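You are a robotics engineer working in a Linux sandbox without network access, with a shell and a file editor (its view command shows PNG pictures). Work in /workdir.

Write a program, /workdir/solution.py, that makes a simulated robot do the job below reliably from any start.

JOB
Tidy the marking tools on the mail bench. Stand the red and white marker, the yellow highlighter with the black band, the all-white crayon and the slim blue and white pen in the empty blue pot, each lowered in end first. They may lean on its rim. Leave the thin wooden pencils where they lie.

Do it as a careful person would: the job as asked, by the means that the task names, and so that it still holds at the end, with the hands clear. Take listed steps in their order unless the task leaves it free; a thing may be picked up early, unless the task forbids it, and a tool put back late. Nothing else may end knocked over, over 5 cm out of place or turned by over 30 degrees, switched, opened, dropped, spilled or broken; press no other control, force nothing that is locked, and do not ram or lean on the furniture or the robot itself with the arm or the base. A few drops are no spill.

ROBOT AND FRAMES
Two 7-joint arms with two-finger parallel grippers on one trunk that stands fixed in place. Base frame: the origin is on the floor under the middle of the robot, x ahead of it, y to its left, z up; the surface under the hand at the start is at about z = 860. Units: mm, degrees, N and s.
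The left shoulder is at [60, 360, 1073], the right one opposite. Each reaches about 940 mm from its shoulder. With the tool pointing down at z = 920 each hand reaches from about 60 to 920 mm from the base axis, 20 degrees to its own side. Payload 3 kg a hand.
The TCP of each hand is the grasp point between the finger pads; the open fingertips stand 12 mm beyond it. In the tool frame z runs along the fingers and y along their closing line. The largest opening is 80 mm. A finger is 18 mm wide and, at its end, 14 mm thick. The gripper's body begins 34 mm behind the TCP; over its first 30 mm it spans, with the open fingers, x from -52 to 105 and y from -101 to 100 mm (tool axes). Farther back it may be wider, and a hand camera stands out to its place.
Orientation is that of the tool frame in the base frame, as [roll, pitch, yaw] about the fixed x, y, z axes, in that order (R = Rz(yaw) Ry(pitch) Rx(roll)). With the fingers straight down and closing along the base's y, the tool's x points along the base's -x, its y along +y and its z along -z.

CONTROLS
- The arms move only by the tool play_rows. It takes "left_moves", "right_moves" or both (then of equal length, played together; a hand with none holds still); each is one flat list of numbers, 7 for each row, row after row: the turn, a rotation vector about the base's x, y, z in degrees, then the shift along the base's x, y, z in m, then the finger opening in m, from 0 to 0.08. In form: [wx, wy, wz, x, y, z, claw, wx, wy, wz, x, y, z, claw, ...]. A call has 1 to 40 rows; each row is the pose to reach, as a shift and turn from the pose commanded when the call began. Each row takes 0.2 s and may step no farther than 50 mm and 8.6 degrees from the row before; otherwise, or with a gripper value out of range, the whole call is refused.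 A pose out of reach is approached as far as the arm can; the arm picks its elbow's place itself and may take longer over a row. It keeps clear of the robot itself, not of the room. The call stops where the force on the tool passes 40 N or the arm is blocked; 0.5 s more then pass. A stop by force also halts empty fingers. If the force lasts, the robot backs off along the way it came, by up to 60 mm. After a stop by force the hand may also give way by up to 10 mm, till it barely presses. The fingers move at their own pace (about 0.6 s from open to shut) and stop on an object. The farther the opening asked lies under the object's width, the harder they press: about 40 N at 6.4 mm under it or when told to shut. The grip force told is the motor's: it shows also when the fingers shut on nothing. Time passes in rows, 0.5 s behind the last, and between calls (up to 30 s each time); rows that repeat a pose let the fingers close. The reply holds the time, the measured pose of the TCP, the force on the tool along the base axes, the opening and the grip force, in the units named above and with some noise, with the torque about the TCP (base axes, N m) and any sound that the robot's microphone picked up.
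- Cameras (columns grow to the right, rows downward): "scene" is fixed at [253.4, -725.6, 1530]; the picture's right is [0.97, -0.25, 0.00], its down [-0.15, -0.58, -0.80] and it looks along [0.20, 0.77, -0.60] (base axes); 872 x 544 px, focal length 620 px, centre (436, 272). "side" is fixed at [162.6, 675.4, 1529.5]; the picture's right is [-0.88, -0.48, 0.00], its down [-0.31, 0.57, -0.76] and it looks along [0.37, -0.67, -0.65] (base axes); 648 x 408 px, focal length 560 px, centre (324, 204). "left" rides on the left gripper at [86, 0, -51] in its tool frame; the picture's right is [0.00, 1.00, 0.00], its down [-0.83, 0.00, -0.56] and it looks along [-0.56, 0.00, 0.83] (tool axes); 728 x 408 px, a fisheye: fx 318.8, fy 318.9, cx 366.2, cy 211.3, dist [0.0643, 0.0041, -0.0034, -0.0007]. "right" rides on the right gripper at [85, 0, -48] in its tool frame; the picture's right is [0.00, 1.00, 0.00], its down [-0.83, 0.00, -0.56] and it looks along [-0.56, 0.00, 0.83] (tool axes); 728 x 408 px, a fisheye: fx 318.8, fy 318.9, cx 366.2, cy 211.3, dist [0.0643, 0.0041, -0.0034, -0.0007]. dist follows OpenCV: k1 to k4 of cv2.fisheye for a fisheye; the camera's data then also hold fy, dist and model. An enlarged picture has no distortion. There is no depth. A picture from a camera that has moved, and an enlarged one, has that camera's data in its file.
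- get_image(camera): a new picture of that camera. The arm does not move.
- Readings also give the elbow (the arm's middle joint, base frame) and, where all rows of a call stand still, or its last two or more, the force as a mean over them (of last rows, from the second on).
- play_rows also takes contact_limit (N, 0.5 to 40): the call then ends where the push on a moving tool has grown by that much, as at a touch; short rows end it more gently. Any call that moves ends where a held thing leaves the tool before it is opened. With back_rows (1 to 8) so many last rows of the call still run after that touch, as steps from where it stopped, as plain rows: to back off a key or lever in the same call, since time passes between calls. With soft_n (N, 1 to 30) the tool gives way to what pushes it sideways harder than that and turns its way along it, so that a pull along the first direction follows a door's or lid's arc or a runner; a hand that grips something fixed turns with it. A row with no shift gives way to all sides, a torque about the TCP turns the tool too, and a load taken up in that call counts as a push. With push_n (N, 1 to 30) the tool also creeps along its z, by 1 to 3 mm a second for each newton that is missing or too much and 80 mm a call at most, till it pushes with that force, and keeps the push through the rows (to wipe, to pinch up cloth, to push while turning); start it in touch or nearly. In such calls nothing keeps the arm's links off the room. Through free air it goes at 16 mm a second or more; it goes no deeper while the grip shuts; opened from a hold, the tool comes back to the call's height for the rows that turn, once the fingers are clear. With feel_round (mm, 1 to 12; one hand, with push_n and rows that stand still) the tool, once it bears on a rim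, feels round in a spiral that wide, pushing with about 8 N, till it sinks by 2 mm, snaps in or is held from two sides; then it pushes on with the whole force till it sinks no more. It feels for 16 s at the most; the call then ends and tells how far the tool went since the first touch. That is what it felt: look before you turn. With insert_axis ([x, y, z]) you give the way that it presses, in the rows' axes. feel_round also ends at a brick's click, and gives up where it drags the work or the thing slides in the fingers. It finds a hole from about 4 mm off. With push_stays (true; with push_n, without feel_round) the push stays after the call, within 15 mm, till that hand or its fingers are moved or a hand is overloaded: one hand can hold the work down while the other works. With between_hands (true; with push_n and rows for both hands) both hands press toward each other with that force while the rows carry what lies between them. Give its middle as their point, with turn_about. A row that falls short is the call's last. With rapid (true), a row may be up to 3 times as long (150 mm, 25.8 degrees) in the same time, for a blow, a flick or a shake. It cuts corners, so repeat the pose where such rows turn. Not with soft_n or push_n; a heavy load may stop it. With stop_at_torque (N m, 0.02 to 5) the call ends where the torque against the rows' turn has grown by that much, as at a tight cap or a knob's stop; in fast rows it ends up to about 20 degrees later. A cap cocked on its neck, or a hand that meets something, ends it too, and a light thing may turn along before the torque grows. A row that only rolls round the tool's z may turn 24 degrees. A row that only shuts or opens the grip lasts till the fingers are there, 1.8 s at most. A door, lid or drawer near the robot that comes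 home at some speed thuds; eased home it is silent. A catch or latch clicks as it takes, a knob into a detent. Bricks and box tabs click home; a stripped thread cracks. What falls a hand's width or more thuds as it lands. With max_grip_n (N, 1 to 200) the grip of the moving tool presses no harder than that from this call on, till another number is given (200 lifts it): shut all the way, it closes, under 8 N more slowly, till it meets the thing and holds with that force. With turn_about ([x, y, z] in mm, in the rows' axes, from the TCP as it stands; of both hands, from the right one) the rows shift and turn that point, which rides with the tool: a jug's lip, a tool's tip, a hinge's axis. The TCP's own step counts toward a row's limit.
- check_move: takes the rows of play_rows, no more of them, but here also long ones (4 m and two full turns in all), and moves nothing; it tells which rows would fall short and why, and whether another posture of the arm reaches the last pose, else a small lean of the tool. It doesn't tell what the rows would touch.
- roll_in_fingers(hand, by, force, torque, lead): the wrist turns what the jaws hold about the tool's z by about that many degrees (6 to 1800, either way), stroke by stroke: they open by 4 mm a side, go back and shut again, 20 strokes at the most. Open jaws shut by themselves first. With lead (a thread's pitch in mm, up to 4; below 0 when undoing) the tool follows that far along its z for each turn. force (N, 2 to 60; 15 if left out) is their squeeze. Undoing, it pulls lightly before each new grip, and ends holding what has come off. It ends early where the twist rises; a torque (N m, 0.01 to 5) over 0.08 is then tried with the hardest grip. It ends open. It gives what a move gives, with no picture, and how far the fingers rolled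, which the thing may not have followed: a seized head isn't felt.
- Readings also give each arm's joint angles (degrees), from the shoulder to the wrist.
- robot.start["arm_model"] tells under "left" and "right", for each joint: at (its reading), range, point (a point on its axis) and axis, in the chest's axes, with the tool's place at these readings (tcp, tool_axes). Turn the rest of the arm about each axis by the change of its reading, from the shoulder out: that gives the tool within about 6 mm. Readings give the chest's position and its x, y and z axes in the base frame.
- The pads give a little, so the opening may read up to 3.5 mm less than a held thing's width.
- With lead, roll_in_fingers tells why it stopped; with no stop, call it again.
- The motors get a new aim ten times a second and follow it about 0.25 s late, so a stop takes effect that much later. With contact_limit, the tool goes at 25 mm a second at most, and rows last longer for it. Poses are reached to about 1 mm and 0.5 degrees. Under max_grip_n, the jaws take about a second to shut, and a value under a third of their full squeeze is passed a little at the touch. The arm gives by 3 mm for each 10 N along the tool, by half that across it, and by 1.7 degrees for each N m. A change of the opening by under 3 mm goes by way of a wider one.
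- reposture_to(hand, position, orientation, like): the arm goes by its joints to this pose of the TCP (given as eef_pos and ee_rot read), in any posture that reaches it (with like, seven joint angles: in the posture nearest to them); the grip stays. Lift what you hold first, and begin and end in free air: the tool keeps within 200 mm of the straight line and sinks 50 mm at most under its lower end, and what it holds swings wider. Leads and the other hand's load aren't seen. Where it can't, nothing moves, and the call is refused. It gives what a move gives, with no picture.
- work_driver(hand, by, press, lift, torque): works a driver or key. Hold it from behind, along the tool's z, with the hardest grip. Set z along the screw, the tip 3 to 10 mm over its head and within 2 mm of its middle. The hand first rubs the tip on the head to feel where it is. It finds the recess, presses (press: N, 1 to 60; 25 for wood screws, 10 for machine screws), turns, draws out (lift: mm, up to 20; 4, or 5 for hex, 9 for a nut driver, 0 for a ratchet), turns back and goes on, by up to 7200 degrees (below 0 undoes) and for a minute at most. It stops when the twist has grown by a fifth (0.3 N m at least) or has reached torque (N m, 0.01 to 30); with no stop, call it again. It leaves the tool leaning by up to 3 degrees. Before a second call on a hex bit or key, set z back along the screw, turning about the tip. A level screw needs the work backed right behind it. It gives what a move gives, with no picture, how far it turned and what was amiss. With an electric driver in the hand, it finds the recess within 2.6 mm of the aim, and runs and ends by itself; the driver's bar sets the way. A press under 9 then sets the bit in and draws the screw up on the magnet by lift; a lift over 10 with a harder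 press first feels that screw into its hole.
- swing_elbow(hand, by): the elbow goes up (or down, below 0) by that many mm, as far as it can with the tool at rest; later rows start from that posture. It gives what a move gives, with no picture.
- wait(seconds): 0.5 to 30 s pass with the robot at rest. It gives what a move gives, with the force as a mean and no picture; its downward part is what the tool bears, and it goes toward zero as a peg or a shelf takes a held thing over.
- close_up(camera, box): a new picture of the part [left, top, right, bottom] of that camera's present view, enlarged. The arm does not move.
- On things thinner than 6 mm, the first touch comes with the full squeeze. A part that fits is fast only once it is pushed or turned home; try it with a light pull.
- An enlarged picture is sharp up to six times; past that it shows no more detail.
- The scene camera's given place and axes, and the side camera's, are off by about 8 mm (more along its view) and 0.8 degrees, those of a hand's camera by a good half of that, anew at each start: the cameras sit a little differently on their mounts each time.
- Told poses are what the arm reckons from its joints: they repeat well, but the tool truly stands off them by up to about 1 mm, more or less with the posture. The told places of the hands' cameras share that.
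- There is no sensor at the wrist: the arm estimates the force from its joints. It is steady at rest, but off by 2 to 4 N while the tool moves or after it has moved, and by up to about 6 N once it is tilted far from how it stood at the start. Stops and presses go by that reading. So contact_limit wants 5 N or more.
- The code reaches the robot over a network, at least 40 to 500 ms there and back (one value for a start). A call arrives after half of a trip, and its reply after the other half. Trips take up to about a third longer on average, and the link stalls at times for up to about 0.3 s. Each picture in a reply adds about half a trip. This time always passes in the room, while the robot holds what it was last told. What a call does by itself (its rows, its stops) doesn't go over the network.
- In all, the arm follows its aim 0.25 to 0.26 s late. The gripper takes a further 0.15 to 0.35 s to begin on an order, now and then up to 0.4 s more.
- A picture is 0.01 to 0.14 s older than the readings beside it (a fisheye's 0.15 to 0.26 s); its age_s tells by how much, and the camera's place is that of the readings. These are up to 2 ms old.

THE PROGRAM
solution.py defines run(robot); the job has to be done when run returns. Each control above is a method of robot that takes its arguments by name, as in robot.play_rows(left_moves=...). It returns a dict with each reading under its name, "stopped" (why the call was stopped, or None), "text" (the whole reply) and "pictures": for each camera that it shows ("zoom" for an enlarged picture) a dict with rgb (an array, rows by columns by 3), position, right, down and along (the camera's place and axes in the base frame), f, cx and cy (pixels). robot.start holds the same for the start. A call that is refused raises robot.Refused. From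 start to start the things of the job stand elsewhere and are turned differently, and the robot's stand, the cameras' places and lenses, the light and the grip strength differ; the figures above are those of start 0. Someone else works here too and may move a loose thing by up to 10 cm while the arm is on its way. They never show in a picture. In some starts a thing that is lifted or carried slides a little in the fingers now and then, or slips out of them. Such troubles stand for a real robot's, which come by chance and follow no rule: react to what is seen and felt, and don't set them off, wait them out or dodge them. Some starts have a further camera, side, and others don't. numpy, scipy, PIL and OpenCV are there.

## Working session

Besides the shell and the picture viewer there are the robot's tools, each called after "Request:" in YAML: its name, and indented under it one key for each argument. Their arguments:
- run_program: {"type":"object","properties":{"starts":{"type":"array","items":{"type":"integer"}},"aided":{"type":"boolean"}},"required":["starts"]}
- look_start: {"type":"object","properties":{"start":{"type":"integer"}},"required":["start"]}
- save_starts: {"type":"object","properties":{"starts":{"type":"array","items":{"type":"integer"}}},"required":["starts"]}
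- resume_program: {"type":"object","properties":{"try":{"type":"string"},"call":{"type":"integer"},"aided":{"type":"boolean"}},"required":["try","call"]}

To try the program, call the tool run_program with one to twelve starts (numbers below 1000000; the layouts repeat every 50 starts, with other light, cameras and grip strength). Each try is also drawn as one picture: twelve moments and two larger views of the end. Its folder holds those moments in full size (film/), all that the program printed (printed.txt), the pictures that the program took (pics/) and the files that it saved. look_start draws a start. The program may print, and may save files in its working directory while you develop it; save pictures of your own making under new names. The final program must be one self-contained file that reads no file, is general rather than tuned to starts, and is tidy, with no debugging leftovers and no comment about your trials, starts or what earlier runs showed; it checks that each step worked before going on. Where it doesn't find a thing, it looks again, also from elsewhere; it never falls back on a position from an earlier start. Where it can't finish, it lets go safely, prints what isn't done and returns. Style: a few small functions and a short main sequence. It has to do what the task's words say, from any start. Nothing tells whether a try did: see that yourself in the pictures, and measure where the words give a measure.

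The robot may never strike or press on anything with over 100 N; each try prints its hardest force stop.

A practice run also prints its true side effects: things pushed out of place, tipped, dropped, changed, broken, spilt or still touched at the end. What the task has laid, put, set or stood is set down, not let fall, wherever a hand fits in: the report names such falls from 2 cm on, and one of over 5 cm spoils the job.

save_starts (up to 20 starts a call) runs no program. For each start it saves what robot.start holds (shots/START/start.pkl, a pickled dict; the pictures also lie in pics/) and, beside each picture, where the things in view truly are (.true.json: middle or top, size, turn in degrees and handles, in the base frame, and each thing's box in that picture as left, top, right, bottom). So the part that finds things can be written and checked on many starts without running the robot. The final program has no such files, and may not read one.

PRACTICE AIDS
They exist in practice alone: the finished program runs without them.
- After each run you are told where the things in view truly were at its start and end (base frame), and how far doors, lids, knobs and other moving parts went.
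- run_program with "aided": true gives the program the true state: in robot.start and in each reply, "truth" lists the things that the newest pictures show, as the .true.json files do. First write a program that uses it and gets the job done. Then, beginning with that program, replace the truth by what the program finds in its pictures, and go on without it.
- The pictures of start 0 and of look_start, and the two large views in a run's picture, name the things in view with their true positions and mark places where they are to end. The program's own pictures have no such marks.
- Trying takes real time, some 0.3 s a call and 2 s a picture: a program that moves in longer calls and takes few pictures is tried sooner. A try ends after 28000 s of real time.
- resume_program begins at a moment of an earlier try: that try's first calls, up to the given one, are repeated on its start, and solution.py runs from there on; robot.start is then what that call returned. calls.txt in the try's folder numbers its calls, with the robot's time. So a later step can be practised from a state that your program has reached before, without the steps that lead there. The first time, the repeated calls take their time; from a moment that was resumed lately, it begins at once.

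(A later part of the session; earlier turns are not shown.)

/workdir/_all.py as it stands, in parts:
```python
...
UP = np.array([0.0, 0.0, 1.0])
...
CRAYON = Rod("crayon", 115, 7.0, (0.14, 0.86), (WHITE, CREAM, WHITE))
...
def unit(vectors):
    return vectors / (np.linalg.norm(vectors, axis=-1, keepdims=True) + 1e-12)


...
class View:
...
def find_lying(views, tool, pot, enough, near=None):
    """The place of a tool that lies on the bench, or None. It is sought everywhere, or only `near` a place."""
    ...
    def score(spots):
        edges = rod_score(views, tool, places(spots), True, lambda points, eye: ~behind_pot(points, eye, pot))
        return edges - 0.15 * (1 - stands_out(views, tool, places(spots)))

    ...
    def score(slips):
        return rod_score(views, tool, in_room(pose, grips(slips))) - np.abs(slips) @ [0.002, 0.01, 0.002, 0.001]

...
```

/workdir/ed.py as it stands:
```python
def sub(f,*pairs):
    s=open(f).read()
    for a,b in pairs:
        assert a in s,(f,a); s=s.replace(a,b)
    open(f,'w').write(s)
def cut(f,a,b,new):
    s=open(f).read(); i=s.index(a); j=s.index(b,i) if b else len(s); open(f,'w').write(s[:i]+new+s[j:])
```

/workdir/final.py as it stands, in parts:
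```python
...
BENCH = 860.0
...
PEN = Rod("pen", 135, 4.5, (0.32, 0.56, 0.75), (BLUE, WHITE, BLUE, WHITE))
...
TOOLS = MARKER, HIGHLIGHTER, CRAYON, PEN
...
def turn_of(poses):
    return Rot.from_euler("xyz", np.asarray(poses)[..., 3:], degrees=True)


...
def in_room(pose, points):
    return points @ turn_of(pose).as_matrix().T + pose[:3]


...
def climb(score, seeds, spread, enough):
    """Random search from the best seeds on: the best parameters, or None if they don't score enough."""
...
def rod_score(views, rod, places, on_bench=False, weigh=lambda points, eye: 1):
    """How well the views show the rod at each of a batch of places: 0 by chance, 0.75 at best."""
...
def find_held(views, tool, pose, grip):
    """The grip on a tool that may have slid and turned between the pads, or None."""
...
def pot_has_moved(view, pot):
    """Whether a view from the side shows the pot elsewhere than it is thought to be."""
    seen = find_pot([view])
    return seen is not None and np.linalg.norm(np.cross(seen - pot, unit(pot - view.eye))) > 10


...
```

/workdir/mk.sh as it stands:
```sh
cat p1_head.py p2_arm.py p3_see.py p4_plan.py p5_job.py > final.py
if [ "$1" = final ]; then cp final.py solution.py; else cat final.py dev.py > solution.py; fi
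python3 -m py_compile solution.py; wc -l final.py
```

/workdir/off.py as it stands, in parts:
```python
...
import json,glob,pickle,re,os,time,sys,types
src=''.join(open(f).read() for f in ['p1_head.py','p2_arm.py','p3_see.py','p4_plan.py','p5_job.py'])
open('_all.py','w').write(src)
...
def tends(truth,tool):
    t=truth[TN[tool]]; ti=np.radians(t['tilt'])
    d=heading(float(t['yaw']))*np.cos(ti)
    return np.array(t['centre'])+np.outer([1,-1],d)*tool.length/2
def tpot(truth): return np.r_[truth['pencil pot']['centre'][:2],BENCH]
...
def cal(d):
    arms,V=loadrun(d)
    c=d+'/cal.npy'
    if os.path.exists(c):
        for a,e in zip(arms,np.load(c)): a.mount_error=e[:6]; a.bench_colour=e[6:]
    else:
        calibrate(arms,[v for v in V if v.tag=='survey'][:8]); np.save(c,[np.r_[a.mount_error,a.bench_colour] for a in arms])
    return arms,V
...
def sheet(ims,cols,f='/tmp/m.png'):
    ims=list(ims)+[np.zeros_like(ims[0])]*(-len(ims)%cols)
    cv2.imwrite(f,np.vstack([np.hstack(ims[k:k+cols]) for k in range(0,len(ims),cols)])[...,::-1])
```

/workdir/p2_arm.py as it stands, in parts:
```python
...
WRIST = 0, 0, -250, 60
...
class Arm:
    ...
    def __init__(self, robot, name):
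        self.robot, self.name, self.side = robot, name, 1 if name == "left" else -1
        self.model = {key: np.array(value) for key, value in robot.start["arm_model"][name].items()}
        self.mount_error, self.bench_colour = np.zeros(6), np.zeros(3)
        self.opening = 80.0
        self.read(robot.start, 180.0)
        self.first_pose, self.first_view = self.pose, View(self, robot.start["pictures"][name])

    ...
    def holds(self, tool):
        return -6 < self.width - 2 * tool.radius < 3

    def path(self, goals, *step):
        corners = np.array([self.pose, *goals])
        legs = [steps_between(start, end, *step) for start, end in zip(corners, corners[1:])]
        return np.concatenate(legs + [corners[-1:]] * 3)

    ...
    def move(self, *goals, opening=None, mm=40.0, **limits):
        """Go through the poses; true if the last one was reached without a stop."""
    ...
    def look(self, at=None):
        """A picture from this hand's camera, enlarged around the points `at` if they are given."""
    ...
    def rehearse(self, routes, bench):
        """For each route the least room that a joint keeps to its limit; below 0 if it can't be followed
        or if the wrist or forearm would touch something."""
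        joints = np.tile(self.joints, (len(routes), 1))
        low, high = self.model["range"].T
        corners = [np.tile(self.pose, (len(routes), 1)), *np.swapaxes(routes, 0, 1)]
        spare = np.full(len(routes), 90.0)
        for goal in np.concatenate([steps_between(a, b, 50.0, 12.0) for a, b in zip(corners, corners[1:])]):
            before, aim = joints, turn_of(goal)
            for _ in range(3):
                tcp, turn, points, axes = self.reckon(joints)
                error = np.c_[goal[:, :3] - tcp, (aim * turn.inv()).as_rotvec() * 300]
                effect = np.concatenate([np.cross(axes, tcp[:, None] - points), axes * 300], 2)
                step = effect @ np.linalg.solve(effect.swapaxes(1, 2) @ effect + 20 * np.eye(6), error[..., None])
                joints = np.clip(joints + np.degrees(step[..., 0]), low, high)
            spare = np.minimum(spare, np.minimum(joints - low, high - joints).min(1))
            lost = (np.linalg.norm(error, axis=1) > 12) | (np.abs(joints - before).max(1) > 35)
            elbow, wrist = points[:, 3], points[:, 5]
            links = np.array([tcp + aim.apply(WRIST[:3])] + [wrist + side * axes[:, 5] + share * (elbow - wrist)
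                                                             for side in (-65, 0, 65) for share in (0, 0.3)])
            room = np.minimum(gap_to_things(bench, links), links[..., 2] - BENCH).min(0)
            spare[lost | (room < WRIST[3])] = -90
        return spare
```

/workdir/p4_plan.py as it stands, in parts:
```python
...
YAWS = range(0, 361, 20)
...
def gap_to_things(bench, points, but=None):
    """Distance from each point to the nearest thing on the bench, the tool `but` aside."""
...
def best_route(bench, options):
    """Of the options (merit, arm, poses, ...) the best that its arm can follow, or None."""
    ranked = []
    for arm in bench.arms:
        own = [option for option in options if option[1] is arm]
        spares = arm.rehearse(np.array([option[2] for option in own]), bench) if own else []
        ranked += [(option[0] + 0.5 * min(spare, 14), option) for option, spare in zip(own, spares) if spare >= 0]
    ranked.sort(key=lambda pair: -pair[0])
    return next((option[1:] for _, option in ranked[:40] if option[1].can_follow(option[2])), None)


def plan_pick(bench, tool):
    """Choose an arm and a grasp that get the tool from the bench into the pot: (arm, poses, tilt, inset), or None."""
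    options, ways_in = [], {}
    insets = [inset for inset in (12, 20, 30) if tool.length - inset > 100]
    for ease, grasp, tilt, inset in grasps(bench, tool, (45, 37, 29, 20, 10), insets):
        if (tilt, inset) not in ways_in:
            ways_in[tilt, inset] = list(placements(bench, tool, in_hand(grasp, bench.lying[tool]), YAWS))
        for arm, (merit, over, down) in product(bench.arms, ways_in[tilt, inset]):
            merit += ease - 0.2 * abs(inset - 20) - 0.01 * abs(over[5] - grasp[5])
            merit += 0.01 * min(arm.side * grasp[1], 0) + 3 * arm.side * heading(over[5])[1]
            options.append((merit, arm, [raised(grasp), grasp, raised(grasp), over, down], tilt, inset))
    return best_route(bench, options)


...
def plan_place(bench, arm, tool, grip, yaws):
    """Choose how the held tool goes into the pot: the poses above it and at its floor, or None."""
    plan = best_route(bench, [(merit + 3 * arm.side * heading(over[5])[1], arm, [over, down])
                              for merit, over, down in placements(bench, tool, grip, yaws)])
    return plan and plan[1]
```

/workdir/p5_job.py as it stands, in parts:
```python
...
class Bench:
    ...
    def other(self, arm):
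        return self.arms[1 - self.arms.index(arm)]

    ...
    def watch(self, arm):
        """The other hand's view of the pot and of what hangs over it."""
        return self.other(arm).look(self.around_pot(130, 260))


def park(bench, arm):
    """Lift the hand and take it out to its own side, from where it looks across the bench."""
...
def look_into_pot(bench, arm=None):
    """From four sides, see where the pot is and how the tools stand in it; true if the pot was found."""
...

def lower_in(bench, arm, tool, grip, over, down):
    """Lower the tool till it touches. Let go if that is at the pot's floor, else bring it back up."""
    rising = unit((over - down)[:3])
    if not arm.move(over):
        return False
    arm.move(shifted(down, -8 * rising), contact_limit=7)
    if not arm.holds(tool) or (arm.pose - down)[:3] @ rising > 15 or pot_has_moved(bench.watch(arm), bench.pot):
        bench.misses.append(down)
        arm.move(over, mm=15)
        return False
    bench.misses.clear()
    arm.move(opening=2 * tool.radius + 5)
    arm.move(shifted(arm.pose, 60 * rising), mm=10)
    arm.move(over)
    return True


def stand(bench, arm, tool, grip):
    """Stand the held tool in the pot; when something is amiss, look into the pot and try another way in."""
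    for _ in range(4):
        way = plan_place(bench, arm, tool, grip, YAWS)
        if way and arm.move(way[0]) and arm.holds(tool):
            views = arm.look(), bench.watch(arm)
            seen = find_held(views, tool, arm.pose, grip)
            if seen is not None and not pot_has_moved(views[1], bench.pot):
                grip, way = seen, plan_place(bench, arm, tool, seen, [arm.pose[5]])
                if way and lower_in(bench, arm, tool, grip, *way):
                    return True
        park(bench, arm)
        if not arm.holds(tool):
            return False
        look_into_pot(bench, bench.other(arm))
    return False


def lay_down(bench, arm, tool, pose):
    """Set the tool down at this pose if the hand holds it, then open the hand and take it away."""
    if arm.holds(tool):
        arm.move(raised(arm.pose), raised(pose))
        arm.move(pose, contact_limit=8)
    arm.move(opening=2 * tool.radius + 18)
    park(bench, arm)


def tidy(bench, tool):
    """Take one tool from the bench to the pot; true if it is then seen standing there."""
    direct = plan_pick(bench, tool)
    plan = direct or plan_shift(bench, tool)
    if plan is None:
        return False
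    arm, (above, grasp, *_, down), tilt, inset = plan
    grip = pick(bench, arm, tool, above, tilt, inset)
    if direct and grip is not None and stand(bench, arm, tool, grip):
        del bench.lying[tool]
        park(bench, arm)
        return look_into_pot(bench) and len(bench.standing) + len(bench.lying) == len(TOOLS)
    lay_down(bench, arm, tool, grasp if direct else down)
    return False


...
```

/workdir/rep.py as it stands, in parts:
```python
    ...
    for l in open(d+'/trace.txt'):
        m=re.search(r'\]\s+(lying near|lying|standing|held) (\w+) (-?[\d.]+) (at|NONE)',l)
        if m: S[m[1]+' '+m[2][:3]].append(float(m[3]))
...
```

```bash
cd /workdir; cat > e8.py <<'E'
from ed import *
sub('p2_arm.py',('''            room = np.minimum(gap_to_things(bench, links), links[..., 2] - BENCH).min(0)
''','''            to_other_arm = np.linalg.norm(links - points[:, 0] * [1, -1, 1], axis=-1) - 170
            room = np.min([gap_to_things(bench, links), links[..., 2] - BENCH, to_other_arm], axis=(0, 1))
'''),
("        self.opening = 80.0\n","        self.opening, self.failed_grasps = 80.0, []\n"),
('''    def path(''','''    def failures_at(self, pose):
        return sum(np.abs(grasp - pose).max() < 20 for grasp in self.failed_grasps)

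    def path('''))
sub('p4_plan.py',("if option[1] is arm]","if option[1] is arm and arm.failures_at(option[2][1]) < 2]"),
("- 0.01 * abs(over[5] - grasp[5])\n","- 0.01 * abs(over[5] - grasp[5]) - 4 * arm.failures_at(grasp)\n"))
sub('p5_job.py',("    lay_down(bench, arm, tool, grasp if","    arm.failed_grasps.append(grasp)\n    lay_down(bench, arm, tool, grasp if"),
("        bench.misses.append(down)\n        arm.move(over, mm=15)\n        return False\n    bench.misses.clear()\n","        arm.move(over, mm=15)\n        return False\n"),
("        del bench.lying[tool]\n","        del bench.lying[tool], bench.misses[:]\n"))
cut('p5_job.py','def stand(','def lay_down(','''def aim(bench, arm, tool, grip, over):
    """Bring the tool over the pot and see how it now sits in the hand: the corrected way in, or None."""
    if not arm.move(over) or not arm.holds(tool):
        return None
    views = arm.look(), bench.watch(arm)
    grip = find_held(views, tool, arm.pose, grip)
    if grip is None or pot_has_moved(views[1], bench.pot):
        return None
    return plan_place(bench, arm, tool, grip, [arm.pose[5]])


def stand(bench, arm, tool, grip):
    """Stand the held tool in the pot; when something is amiss, look into the pot and try another way in."""
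    for _ in range(4):
        way = plan_place(bench, arm, tool, grip, YAWS)
        if way is None:
            return False
        aimed = aim(bench, arm, tool, grip, way[0])
        if aimed and lower_in(bench, arm, tool, *aimed):
            return True
        park(bench, arm)
        if not arm.holds(tool):
            return False
        bench.misses.append((aimed or way)[1])
        look_into_pot(bench, bench.other(arm))
    return False


''')
sub('p5_job.py',("def lower_in(bench, arm, tool, grip, over, down)","def lower_in(bench, arm, tool, over, down)"))
sub('p2_arm.py',("before, aim = joints, turn_of(goal)","before, wanted = joints, turn_of(goal)"),("(aim * turn.inv())","(wanted * turn.inv())"),
('''            links = np.array([tcp + aim.apply(WRIST[:3])] + [wrist + side * axes[:, 5] + share * (elbow - wrist)
                                                             for side in (-65, 0, 65) for share in (0, 0.3)])
''','''            links = [wrist + y * axes[:, 5] + share * (elbow - wrist) for y in (-65, 0, 65) for share in (0, 0.3)]
            links = np.array([*links, tcp + wanted.apply(WRIST[:3])])
'''))
E
python3 e8.py; sh mk.sh
grep -H -E "(near|held) crayon" runs/00[789]*/trace.txt | sed 's/lying near/near/' | sort -k5 -n | head -12 | cut -c1-150
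cat > t15.py <<'E'
from off import *
import subprocess
L=subprocess.getoutput("grep -H -E '(near|held) crayon' runs/00[89]*/trace.txt | grep -v 008_start13| sed 's/lying near/near/' | sort -k5 -n | head -7").split('\n')
ims=[]
for l in L:
    d=l.split('/trace')[0]; n=int(re.search(r'\[(\d+) ',l)[1]); arms,V=cal(d)
    for v in V:
        if v.log['n']==n or ('held' in l and v.log['n']==n-1): ims.append(cv2.resize(v.picture['rgb'],(440,300),interpolation=cv2.INTER_AREA))
sheet(ims[:12],3)
E
python3 t15.py
```

```text
827 final.py
runs/007_start8/trace.txt:[352 782s]   near crayon 0.09 NONE [330.6 584.9 -85.7]
runs/008_start13/trace.txt:[195 482s]   near crayon 0.09 NONE [ 387.5  632.4 -176.1]
runs/008_start13/trace.txt:[417 1019s]   near crayon 0.09 NONE [ 386.4  632.2 -176.3]
runs/008_start13/trace.txt:[508 1235s]   near crayon 0.09 NONE [ 610.7  482.7 -178.8]
runs/008_start13/trace.txt:[553 1342s]   near crayon 0.09 NONE [ 386.5  632.4 -175.9]
runs/008_start13/trace.txt:[651 1575s]   near crayon 0.09 NONE [ 610.7  482.6 -179.1]
runs/009_start57/trace.txt:[319 851s]   near crayon 0.09 at [490.5  31.5 867. ] err [-3.5 -2.5  0. ]
runs/009_start64/trace.txt:[335 780s]   held crayon 0.09 at [ 493.7  -43.5 1070. ] err [-2.3  1.5  1. ] [-0.   0.   0.1 -1.4]
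runs/008_start13/trace.txt:[242 598s]   near crayon 0.1 at [610.  482.4 867. ] err [115.  437.4 -51. ]
runs/008_start13/trace.txt:[287 709s]   near crayon 0.1 NONE [ 386.3  632.4 -175.9]
runs/008_start13/trace.txt:[461 1121s]   near crayon 0.1 NONE [ 386.2  636.7 -175.9]
runs/008_start13/trace.txt:[696 1682s]   near crayon 0.1 NONE [ 387.   632.8 -176.3]
```

View /tmp/m.png

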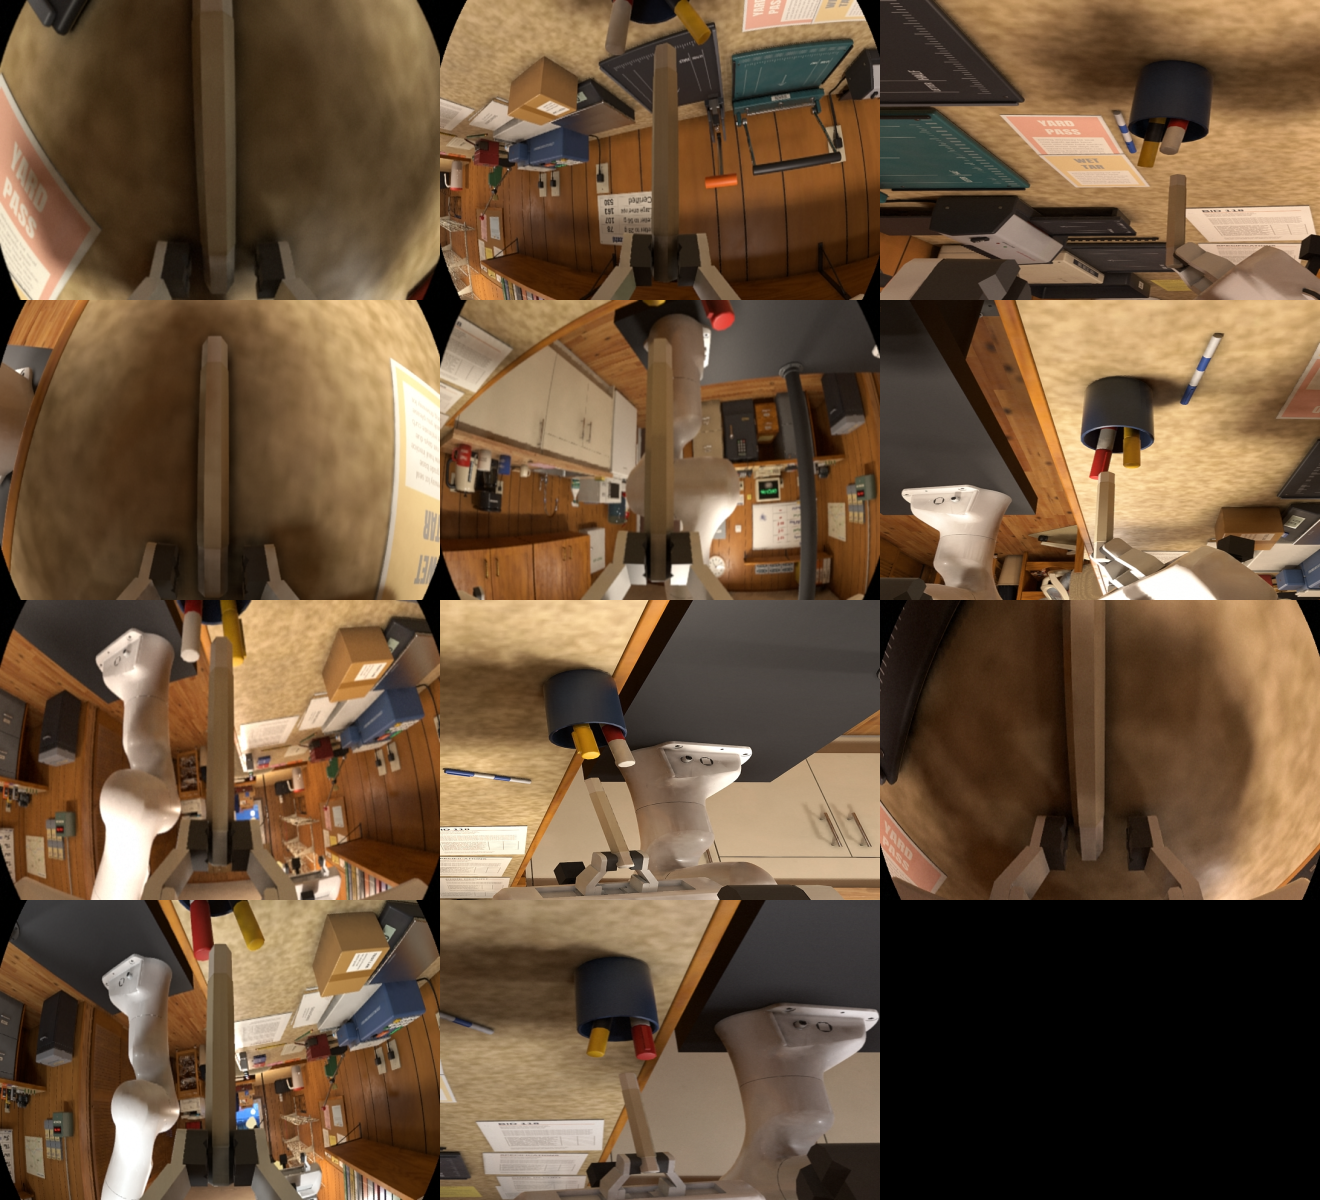

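```bash
cd /workdir; cat > t21.py <<'E'
from t19 import *
import _all
cl=_all.climb; S={}
def climb2(score,seeds,spread,enough):
    b=cl(score,seeds,spread,-9); S['s']=float(score(b[None])[0]); return b
_all.climb=climb2
for d in sys.argv[1:]:
    arms,V=cal(d); out=[]
    for v in V:
        if v.tag=='pick crayon':
            e=tends(v.truth,CRAYON); side=np.cross(unit(e[1]-e[0]),UP); r=[]
            for k in (0,-45,45):
                p=find_lying([v],CRAYON,tpot(v.truth),0,near=e+k*side); r.append(round(S['s'],2) if np.abs(p-e-k*side).max()<12 else None)
            out.append(r)
    print(d,out)
E
python3 t21.py runs/009_start{50,54,57,61,62,63,64,65}
cat > ins.py <<'E'
import sys,re
for d in sys.argv[1:]:
    o=[]
    for l in open(d+'/trace.txt'):
        m=re.search(r"PLAN (\w+) \('(\w)\w+', (\d+), (\d+)",l)
        if m: t=m[1][0]+m[2].upper()+m[3]
        m=re.search(r"'room (\S+)', 'gap (\S+)'",l)
        if m: rg=m[1]+'/'+m[2]
        m=re.search(r'short in lower_in.* off \[\s*(\S+)\s+(\S+)\s+(\S+)',l)
        if m: o.append('%s %s %+.0f'%(t,rg,float(m[3])-8))
    print(d[5:],' | '.join(o))
E
python3 ins.py runs/009_start{50,54,57,61,62,63,64,65}; grep -h "pick ok" runs/009*/trace.txt | awk '{printf "%s ",$NF}'; grep -h -E "held (marker|highl|cray|pen)" runs/00[789]*/trace.txt | sed 's/.*\] \[//' | tr -d ']' | awk '{if ($4>3||$4<-3||$1>3||$1<-3||$3>4||$3<-4) print}'
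```

```text
runs/009_start50 [[0.42, None, None], [0.36, None, None], [0.28, -0.2, None]]
runs/009_start54 [[0.35, None, None], [0.27, None, None], [0.23, -0.16, None]]
runs/009_start57 [[0.31, None, None], [0.2, None, None], [0.09, None, None]]
runs/009_start61 [[0.45, None, None], [0.33, None, None], [0.22, None, None]]
runs/009_start62 [[0.22, None, None], [0.14, None, None], [0.13, None, None]]
runs/009_start63 [[0.42, None, -0.19], [0.33, None, None], [0.1, None, -0.21]]
runs/009_start64 [[0.42, None, None], [0.18, None, -0.16], [0.17, None, None], [0.47, None, None], [0.18, None, None], [0.23, None, None]]
runs/009_start65 [[0.41, None, None], [0.35, None, None], [0.15, None, None]]
009_start50 mR45 12.9/6.5 +2 | hR45 5.5/5.4 +0 | cL45 4.9/6.6 +4 | pL45 5.6/2.7 +1
009_start54 mL45 18.2/6.5 +1 | hR45 9.4/3.5 -0 | cL45 5.8/6.3 +2 | pL45 6.7/2.8 +1
009_start57 hR45 19.2/3.5 +0 | cR20 4.8/3.5 -0 | pR37 6.5/4.0 +1
009_start61 mR29 14.4/6.5 +1 | hL45 5.3/3.5 +3 | cL45 3.3/6.3 +3 | pL45 5.3/2.9 +1
009_start62 mR20 13.7/6.5 +2 | hL45 7.3/6.7 +0 | cL10 6.1/3.5 -2 | pL45 4.7/4.7 +1
009_start63 mL45 16.1/6.5 +1 | hR10 2.0/3.8 +3 | cL45 6.6/6.8 -3 | pL29 6.6/3.5 +1
009_start64 mR20 6.1/6.5 +2 | hR45 7.7/3.5 +1 | cL45 2.9/3.5 +1 | pL29 2.8/1.6 +1
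009_start65 mR37 11.6/6.5 +2 | hR45 12.5/6.7 +1 | cL45 5.1/3.5 +2 | pL37 3.1/4.8 +2
12.4 11.6 12.4 6.6 12.2 11.4 12.2 6.5 11.3 12.2 6.1 12.2 11.4 12.4 6.3 12.2 11.5 12.2 6.5 12.2 14.3 14.3 12.2 6.2 12.2 11.6 11.6 13.9 6.3 12.2 11.5 12.4 6.5  3.6 -0.2 -0.6 -0.1
-0.2  0.8  5.1  1.1
 0.8 -0.1 -0.1  5.4
-3.8 -0.3  0.1  4.8
 1.1 -0.  -1.2 -4.9
0.7 1.1 3.8 7.2
-0.9  0.2  1.1 -3.6
 5.7  1.6  0.7 -2.1
 3.7  0.7  6.1 26.5
```

```bash
cd /workdir; grep -H -B3 -A9 "6.1 26.5" runs/00[789]*/trace.txt | cut -c1-210; grep -H -E "held.*(5.4|4.8|-4.9|7.2)\]$" runs/00[789]*/trace.txt | cut -c1-200
```

```text
runs/009_start63/trace.txt-[263 713s]   lying near pen 0.49 at [536.3 173.9 864.5] err [ 0.3 -0.1  0.5]
runs/009_start63/trace.txt-[265 718s]   pick ok w 6.2
runs/009_start63/trace.txt-[266 718s]   place (array([478.,  63., 980., 162.,  61.,  85.]), 'room 7.5', 'gap 4.4')
runs/009_start63/trace.txt:[270 727s]   held pen 0.43 at [ 469.1   25.6 1083. ] err [-0.9  1.6  0. ] [ 3.7  0.7  6.1 26.5]
runs/009_start63/trace.txt-[270 727s]   pot1 0.45 at [500.   39.4] err [ 1.  -0.6]
runs/009_start63/trace.txt-[271 727s]   place (array([484.,  60., 989., 178.,  29.,  84.]), 'room 6.6', 'gap 3.5')
runs/009_start63/trace.txt-[273 740s]       stop: stopped in row 4 (left hand): the force on the tool changed by as much as was asked; the commanded pose now li []
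runs/009_start63/trace.txt-[273 740s]       move fell short in lower_in left [483.9  60.1 990.5 177.8  29.1  84. ] off [-0.1 -1.   9.4  0.  -0.3 -0. ] [ 72.8  -3.6 -41.6 138.7  41.1  36.1 -96.6] w 6.2
runs/009_start63/trace.txt-[274 740s]   pot1 0.14 NONE
runs/009_start63/trace.txt-[277 747s]   lower ok
runs/009_start63/trace.txt-[291 783s]   pot4 0.4 at [499.8  39.3] err [ 0.8 -0.7]
runs/009_start63/trace.txt-[291 783s]   standing marker 0.18 at [481.8  31.3 931.3] err [ 0.8  0.3 -0.7] [-16.1   2.1 -18.6 -10.9   0.6  -1. ]
runs/009_start63/trace.txt-[291 783s]   standing highlighter 0.15 at [499.3  20.2 932. ] err [-0.7 -0.8  1. ] [ -2.1 -19.2  -0.1 -19.1   0.6   1. ]
runs/008_start3/trace.txt:[168 395s]   held crayon 0.27 at [ 629.3 -121.5 1071.6] err [-0.7 -0.5  1.6] [ 0.8 -0.1 -0.1  5.4]
runs/009_start50/trace.txt:[124 274s]   held crayon 0.14 at [ 313.1  -12.4 1073.4] err [-0.9 -1.4  3.4] [-3.8 -0.3  0.1  4.8]
runs/009_start54/trace.txt:[88 205s]   held highlighter 0.38 at [ 344.1  148.7 1078.1] err [ 1.1 -6.3 -0.9] [ 1.1 -0.  -1.2 -4.9]
runs/009_start54/trace.txt:[160 368s]   held pen 0.4 at [ 362.3  176.6 1079.1] err [-0.7 -0.4  0.1] [0.7 1.1 3.8 7.2]
```

```bash
cd /workdir; cat > t22.py <<'E'
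from t19 import *
import collections
N={t.name:t for t in TOOLS}; res=collections.defaultdict(list)
for d in sys.argv[1:]:
    arms,V=cal(d)
    for v,w in zip(V,V[1:]):
        if v.tag.startswith(('stand ','see_grip ')):
            tool=N[v.tag.split()[1]]; grip=np.array(v.log['grip'])
            if tool not in (CRAYON,PEN): continue
            grips=lambda slips: grip @ Rot.from_euler("y", slips[..., 3:], degrees=True).as_matrix() + slips[..., None, :3]
            score=lambda slips: rod_score([v,w], tool, in_room(v.pose, grips(slips))) - np.abs(slips) @ [0.002, 0.01, 0.002, 0.001]
            seeds=np.array(list(product(range(-18, 19, 6), [0], range(-18, 19, 6), range(-60, 61, 2))),float)
            a=climb(score,seeds,[3,2,3,2],-9); tip=lambda s:grips(s)[:,np.linalg.norm(grip,axis=1).argmax()]
            b=climb(lambda s:score(s)-(np.linalg.norm(np.cross(tip(s)-tip(a[None]),unit(grip[1]-grip[0])),axis=1)<16),seeds,[3,2,3,2],-9)
            print(d[5:],tool.name,'%.2f'%score(a[None])[0],a.round(),'false %.2f'%score(b[None])[0],b.round())
E
python3 t22.py runs/009_start{50,54,57,61,62,63,64,65} runs/008_start{16,19}
```

```text
009_start50 crayon 0.14 [-3. -0. -0.  5.] false 0.07 [-3. -0. -0. -5.]
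009_start50 pen 0.47 [ 0. -1.  1.  2.] false 0.35 [-2. -1.  1. -6.]
009_start54 crayon 0.20 [ 1. -0. -0. -1.] false 0.15 [-8. -1.  6.  2.]
009_start54 pen 0.39 [1. 1. 4. 7.] false 0.15 [ 6.  1.  4. 17.]
009_start57 crayon 0.21 [ 1.  2.  1. -2.] false 0.11 [  0.   0.   4. -15.]
009_start57 pen 0.48 [-1.  1.  0. -2.] false 0.38 [ -0.   1.   0. -10.]
009_start61 crayon 0.23 [-1. -1. -0.  0.] false 0.13 [ -8.  -0.   0. -16.]
009_start61 pen 0.49 [-1.  0.  2.  1.] false 0.26 [ 4.  1.  1. 11.]
009_start62 crayon 0.25 [ 1. -1.  1. -1.] false 0.15 [ 4.  1. -3. -9.]
009_start62 pen 0.41 [-1. -1. -1.  1.] false 0.25 [-10.  -1.   7. -12.]
009_start63 crayon 0.16 [ 6.  2.  0. -2.] false 0.13 [ 15.   2.   3. -10.]
009_start63 pen 0.41 [ 1.  1.  8. 25.] false 0.24 [-4.  2.  9. 14.]
009_start64 crayon 0.09 [ 0.  0.  0. -1.] false 0.05 [  1.   0. -17.  -3.]
009_start64 pen 0.46 [-2. -1.  3.  0.] false 0.23 [-6. -0.  6. -9.]
009_start65 crayon 0.11 [-0. -0.  1.  0.] false 0.06 [-2. -1.  2. -9.]
009_start65 pen 0.46 [-2.  0. -0. -0.] false 0.17 [-4.  0.  1. -8.]
008_start16 crayon 0.11 [ 2. -0. -4.  2.] false 0.08 [ 5. -0.  5. 14.]
008_start16 pen 0.48 [-0. -0.  2. -0.] false 0.26 [ 5. -0. -1. 10.]
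008_start19 crayon 0.19 [1. 1. 5. 2.] false 0.11 [-1. -0. 14.  6.]
008_start19 pen 0.45 [-0.  1.  2. -0.] false 0.26 [ -8.   1.  14. -15.]
```

```bash
cd /workdir && ls && cat mk.sh && cat ed.py && cat p1_head.py p2_arm.py
```

```text
__pycache__
_all.py
dev.py
e1.py
e2.py
e3.py
e4.py
e5.py
e6.py
e7.py
e8.py
ed.py
exp.py
final.py
ins.py
kin.py
lib_dev.py
mk.sh
mont.py
motion.py
o0.txt
o1.txt
o2.txt
off.py
p1_head.py
p2_arm.py
p3_see.py
p4_plan.py
p5_job.py
pics
rep.py
runs
shots
solution.py
start0
stub.py
t.py
t1.py
t10.py
t11.py
t12.py
t13.py
t14.py
t15.py
t16.py
t17.py
t18.py
t19.py
t2.py
t20.py
t21.py
t22.py
t3.py
t4.py
t5.py
t6.py
t7.py
t8.py
t9.py
cat p1_head.py p2_arm.py p3_see.py p4_plan.py p5_job.py > final.py
if [ "$1" = final ]; then cp final.py solution.py; else cat final.py dev.py > solution.py; fi
python3 -m py_compile solution.py; wc -l final.py
def sub(f,*pairs):
    s=open(f).read()
    for a,b in pairs:
        assert a in s,(f,a); s=s.replace(a,b)
    open(f,'w').write(s)
def cut(f,a,b,new):
    s=open(f).read(); i=s.index(a); j=s.index(b,i) if b else len(s); open(f,'w').write(s[:i]+new+s[j:])
"""Stand the marker, the highlighter, the crayon and the pen in the blue pot.

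A tool is gripped near one end with the hand tilted, swung upright and lowered till it meets the
pot's floor. All seeing is done with the two hand cameras: the idle hand watches the working one.

Lengths are in mm, angles in degrees. A pose is [x, y, z, roll, pitch, yaw]; a tool's place is the
pair of its ends, cap first; a grip is a tool's place in the frame of the hand that holds it.
"""
from collections import namedtuple
from itertools import combinations, product

import cv2
import numpy as np
from scipy import ndimage
from scipy.optimize import least_squares
from scipy.spatial.transform import Rotation as Rot

BENCH = 860.0
POT_RADIUS, POT_BORE = 36.0, 31.5
POT_FLOOR, POT_RIM = BENCH + 4, BENCH + 90
PARCEL = np.array([100.0, 140.0, 70.0])
BACK_ROWS = (320, 25), (350, 45), (455, 2000)  # machines and bookshelf: distance from the front edge, height
TRAVEL = BENCH + 215  # a hand this high passes over the filled pot
UP = np.array([0.0, 0.0, 1.0])

# A colour is told by how it differs from the bench's: in log brightness, log red/green and log green/blue.
RED, YELLOW, BLUE = (-0.5, 0.9, -0.1), (-0.1, 0.1, 0.95), (-0.5, -0.28, -0.65)
WHITE, CREAM, BLACK = (0.3, -0.09, -0.21), (0.28, -0.06, -0.11), (-0.9, -0.03, -0.14)
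NAVY, CARDBOARD = (-1.0, -0.22, -0.35), (-0.15, 0.16, 0.3)

Rod = namedtuple("Rod", "name length radius joints colours")  # its colours meet at these shares of its length
MARKER = Rod("marker", 135, 8.0, (0.32, 0.56, 0.75), (RED, WHITE, RED, WHITE))
HIGHLIGHTER = Rod("highlighter", 135, 7.5, (0.56, 0.75), (YELLOW, BLACK, YELLOW))
CRAYON = Rod("crayon", 115, 7.0, (0.14, 0.86), (WHITE, CREAM, WHITE))
PEN = Rod("pen", 135, 4.5, (0.32, 0.56, 0.75), (BLUE, WHITE, BLUE, WHITE))
POT = Rod("pot", POT_RIM - BENCH, POT_RADIUS, (), (NAVY,))
TOOLS = MARKER, HIGHLIGHTER, CRAYON, PEN
SEATS = {MARKER: 215.0, HIGHLIGHTER: 300.0, CRAYON: 45.0, PEN: 130.0}  # each tool's side of the pot


def unit(vectors):
    return vectors / (np.linalg.norm(vectors, axis=-1, keepdims=True) + 1e-12)


def heading(degrees):
    angle = np.radians(degrees)
    return np.stack([np.cos(angle), np.sin(angle), np.zeros_like(angle)], -1)


def bearing(vector):
    return np.degrees(np.arctan2(vector[1], vector[0]))


def turn_of(poses):
    return Rot.from_euler("xyz", np.asarray(poses)[..., 3:], degrees=True)


def unwrapped(angles, yaw):
    """The same roll, pitch and yaw, counted so that the roll is near 180 and the yaw near `yaw`."""
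    middle = np.array([180.0, 0.0, yaw])
    return (angles - middle + 180) % 360 - 180 + middle


def shifted(pose, by):
    return pose + np.r_[by, 0, 0, 0]


def raised(pose):
    return shifted(pose, UP * max(TRAVEL - pose[2], 0))


def in_hand(pose, points):
    return turn_of(pose).inv().apply(points - pose[:3])


def in_room(pose, points):
    return points @ turn_of(pose).as_matrix().T + pose[:3]


def steps_between(start, end, mm=40.0, degrees=7.5):
    """Poses from one pose (or batch of poses) to another, each within one row of the one before."""
    span = np.atleast_2d(end - start)
    turn = np.abs(span[:, 3]) + np.linalg.norm(span[:, 4:], axis=1)
    count = max(np.linalg.norm(span[:, :3], axis=1).max() / mm, turn.max() / degrees)
    return np.linspace(start, end, int(count) + 2)[1:]


# ---------------------------------------------------------------- arms

WRIST = 0, 0, -250, 60


def finger_balls(opening):
    """Balls (x, y, z, radius) that fill out the fingers, in the hand's frame."""
    return [(x, side * (opening / 2 + y), z, 7) for side in (-1, 1) for x in (-4, 4)
            for y, z in ((7, 7), (7, -3), (13, -14), (19, -24), (19, -32))]


def hand_balls(opening):
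    body = [(0, y, -60, 26) for y in range(-78, 79, 26)] + [(0, y, -47, 13) for y in (-90, 90)]
    fittings = [(-40, -9, -55, 16), (-40, 9, -55, 16), (93, 0, -69, 23)]
    wrist = [(0, -55, -125, 48), (0, 55, -125, 48), (0, 0, -180, 58), WRIST]
    return np.array(finger_balls(opening) + body + fittings + wrist, float)


class Arm:
    """One arm: its latest readings, its moves, its camera and a model of its joints."""

    def __init__(self, robot, name):
        self.robot, self.name, self.side = robot, name, 1 if name == "left" else -1
        self.model = {key: np.array(value) for key, value in robot.start["arm_model"][name].items()}
        self.mount_error, self.bench_colour = np.zeros(6), np.zeros(3)
        self.opening, self.failed_grasps = 80.0, []
        self.read(robot.start, 180.0)
        self.first_pose, self.first_view = self.pose, View(self, robot.start["pictures"][name])

    def read(self, reply, yaw):
        self.pose = np.r_[reply[self.name + "_eef_pos"], unwrapped(reply[self.name + "_ee_rot"], yaw)]
        self.joints = np.array(reply[self.name + "_joint angles"])
        self.width = reply[self.name + "_width"]

    def holds(self, tool):
        return -6 < self.width - 2 * tool.radius < 3

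    def failures_at(self, pose):
        return sum(np.abs(grasp - pose).max() < 20 for grasp in self.failed_grasps)

    def path(self, goals, *step):
        corners = np.array([self.pose, *goals])
        legs = [steps_between(start, end, *step) for start, end in zip(corners, corners[1:])]
        return np.concatenate(legs + [corners[-1:]] * 3)

    def rows(self, path):
        turns = (turn_of(path) * turn_of(self.pose).inv()).as_rotvec(degrees=True)
        for before, turn in zip(turns, turns[1:]):  # count on past half a turn
            turn[:] = min(turn, turn - 360 * unit(turn), key=lambda same: np.linalg.norm(same - before))
        rows = np.c_[turns, (path - self.pose)[:, :3] / 1000, np.full(len(path), self.opening / 1000)]
        return {self.name + "_moves": rows.ravel().tolist()}

    def move(self, *goals, opening=None, mm=40.0, **limits):
        """Go through the poses; true if the last one was reached without a stop."""
        self.opening = self.opening if opening is None else opening
        path = self.path(goals, mm)
        for part in np.split(path, range(22, len(path), 22)):
            reply = self.robot.play_rows(**self.rows(part), **limits)
            self.read(reply, (part[0, 5] + part[-1, 5]) / 2)
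            if reply["stopped"] or np.abs(self.pose - part[-1]).max() > 6:
                return False
        return True

    def settle(self, pose):
        """Take the pose with the elbow back in its usual place, from which it wanders over many moves."""
        try:
            self.read(self.robot.reposture_to(hand=self.name, position=pose[:3].tolist(), orientation=pose[3:].tolist(),
                                              like=[-10, -30, -10, 125, 0, 85, -100]), pose[5])
        except self.robot.Refused:
            pass

    def look(self, at=None):
        """A picture from this hand's camera, enlarged around the points `at` if they are given."""
        if at is not None:
            pixels = self.first_view.pixels(in_room(self.first_pose, in_hand(self.pose, at)))
            low, high = np.clip([pixels.min(0), pixels.max(0)], 0, self.first_view.image.shape[1::-1]).astype(int)
            if min(high - low) > 30:
                reply = self.robot.close_up(camera=self.name, box=np.r_[low, high].tolist())
                return View(self, reply["pictures"]["zoom"])
        return View(self, self.robot.get_image(camera=self.name)["pictures"][self.name])

    def can_follow(self, goals):
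        try:
            return "short" not in self.robot.check_move(**self.rows(self.path(goals, 200.0, 30.0)))["text"]
        except self.robot.Refused:
            return False

    def reckon(self, joints):
        """For a batch of joint angles: the TCP, the hand's turn, and each joint's point and axis."""
        model = self.model
        turn, shift, points, axes = Rot.identity(len(joints)), self.robot.start["chest position"], [], []
        for point, axis, angle in zip(model["point"], model["axis"], (joints - model["at"]).T):
            points.append(turn.apply(point) + shift)
            axes.append(turn.apply(axis))
            turn = turn * Rot.from_rotvec(np.outer(angle, axis), degrees=True)
            shift = points[-1] - turn.apply(point)
        hand = turn * Rot.from_matrix(model["tool_axes"].T)
        return turn.apply(model["tcp"]) + shift, hand, np.stack(points, 1), np.stack(axes, 1)

    def rehearse(self, routes, bench):
        """For each route the least room that a joint keeps to its limit; below 0 if it can't be followed
        or if the wrist or forearm would touch something."""
        joints = np.tile(self.joints, (len(routes), 1))
        low, high = self.model["range"].T
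        corners = [np.tile(self.pose, (len(routes), 1)), *np.swapaxes(routes, 0, 1)]
        spare = np.full(len(routes), 90.0)
        for goal in np.concatenate([steps_between(a, b, 50.0, 12.0) for a, b in zip(corners, corners[1:])]):
            before, wanted = joints, turn_of(goal)
            for _ in range(3):
                tcp, turn, points, axes = self.reckon(joints)
                error = np.c_[goal[:, :3] - tcp, (wanted * turn.inv()).as_rotvec() * 300]
                effect = np.concatenate([np.cross(axes, tcp[:, None] - points), axes * 300], 2)
                step = effect @ np.linalg.solve(effect.swapaxes(1, 2) @ effect + 20 * np.eye(6), error[..., None])
                joints = np.clip(joints + np.degrees(step[..., 0]), low, high)
            spare = np.minimum(spare, np.minimum(joints - low, high - joints).min(1))
            lost = (np.linalg.norm(error, axis=1) > 12) | (np.abs(joints - before).max(1) > 35)
            elbow, wrist = points[:, 3], points[:, 5]
            links = [wrist + y * axes[:, 5] + share * (elbow - wrist) for y in (-65, 0, 65) for share in (0, 0.3)]
            links = np.array([*links, tcp + wanted.apply(WRIST[:3])])
            to_other_arm = np.linalg.norm(links - points[:, 0] * [1, -1, 1], axis=-1) - 170
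            room = np.min([gap_to_things(bench, links), links[..., 2] - BENCH, to_other_arm], axis=(0, 1))
            spare[lost | (room < WRIST[3])] = -90
        return spare
```

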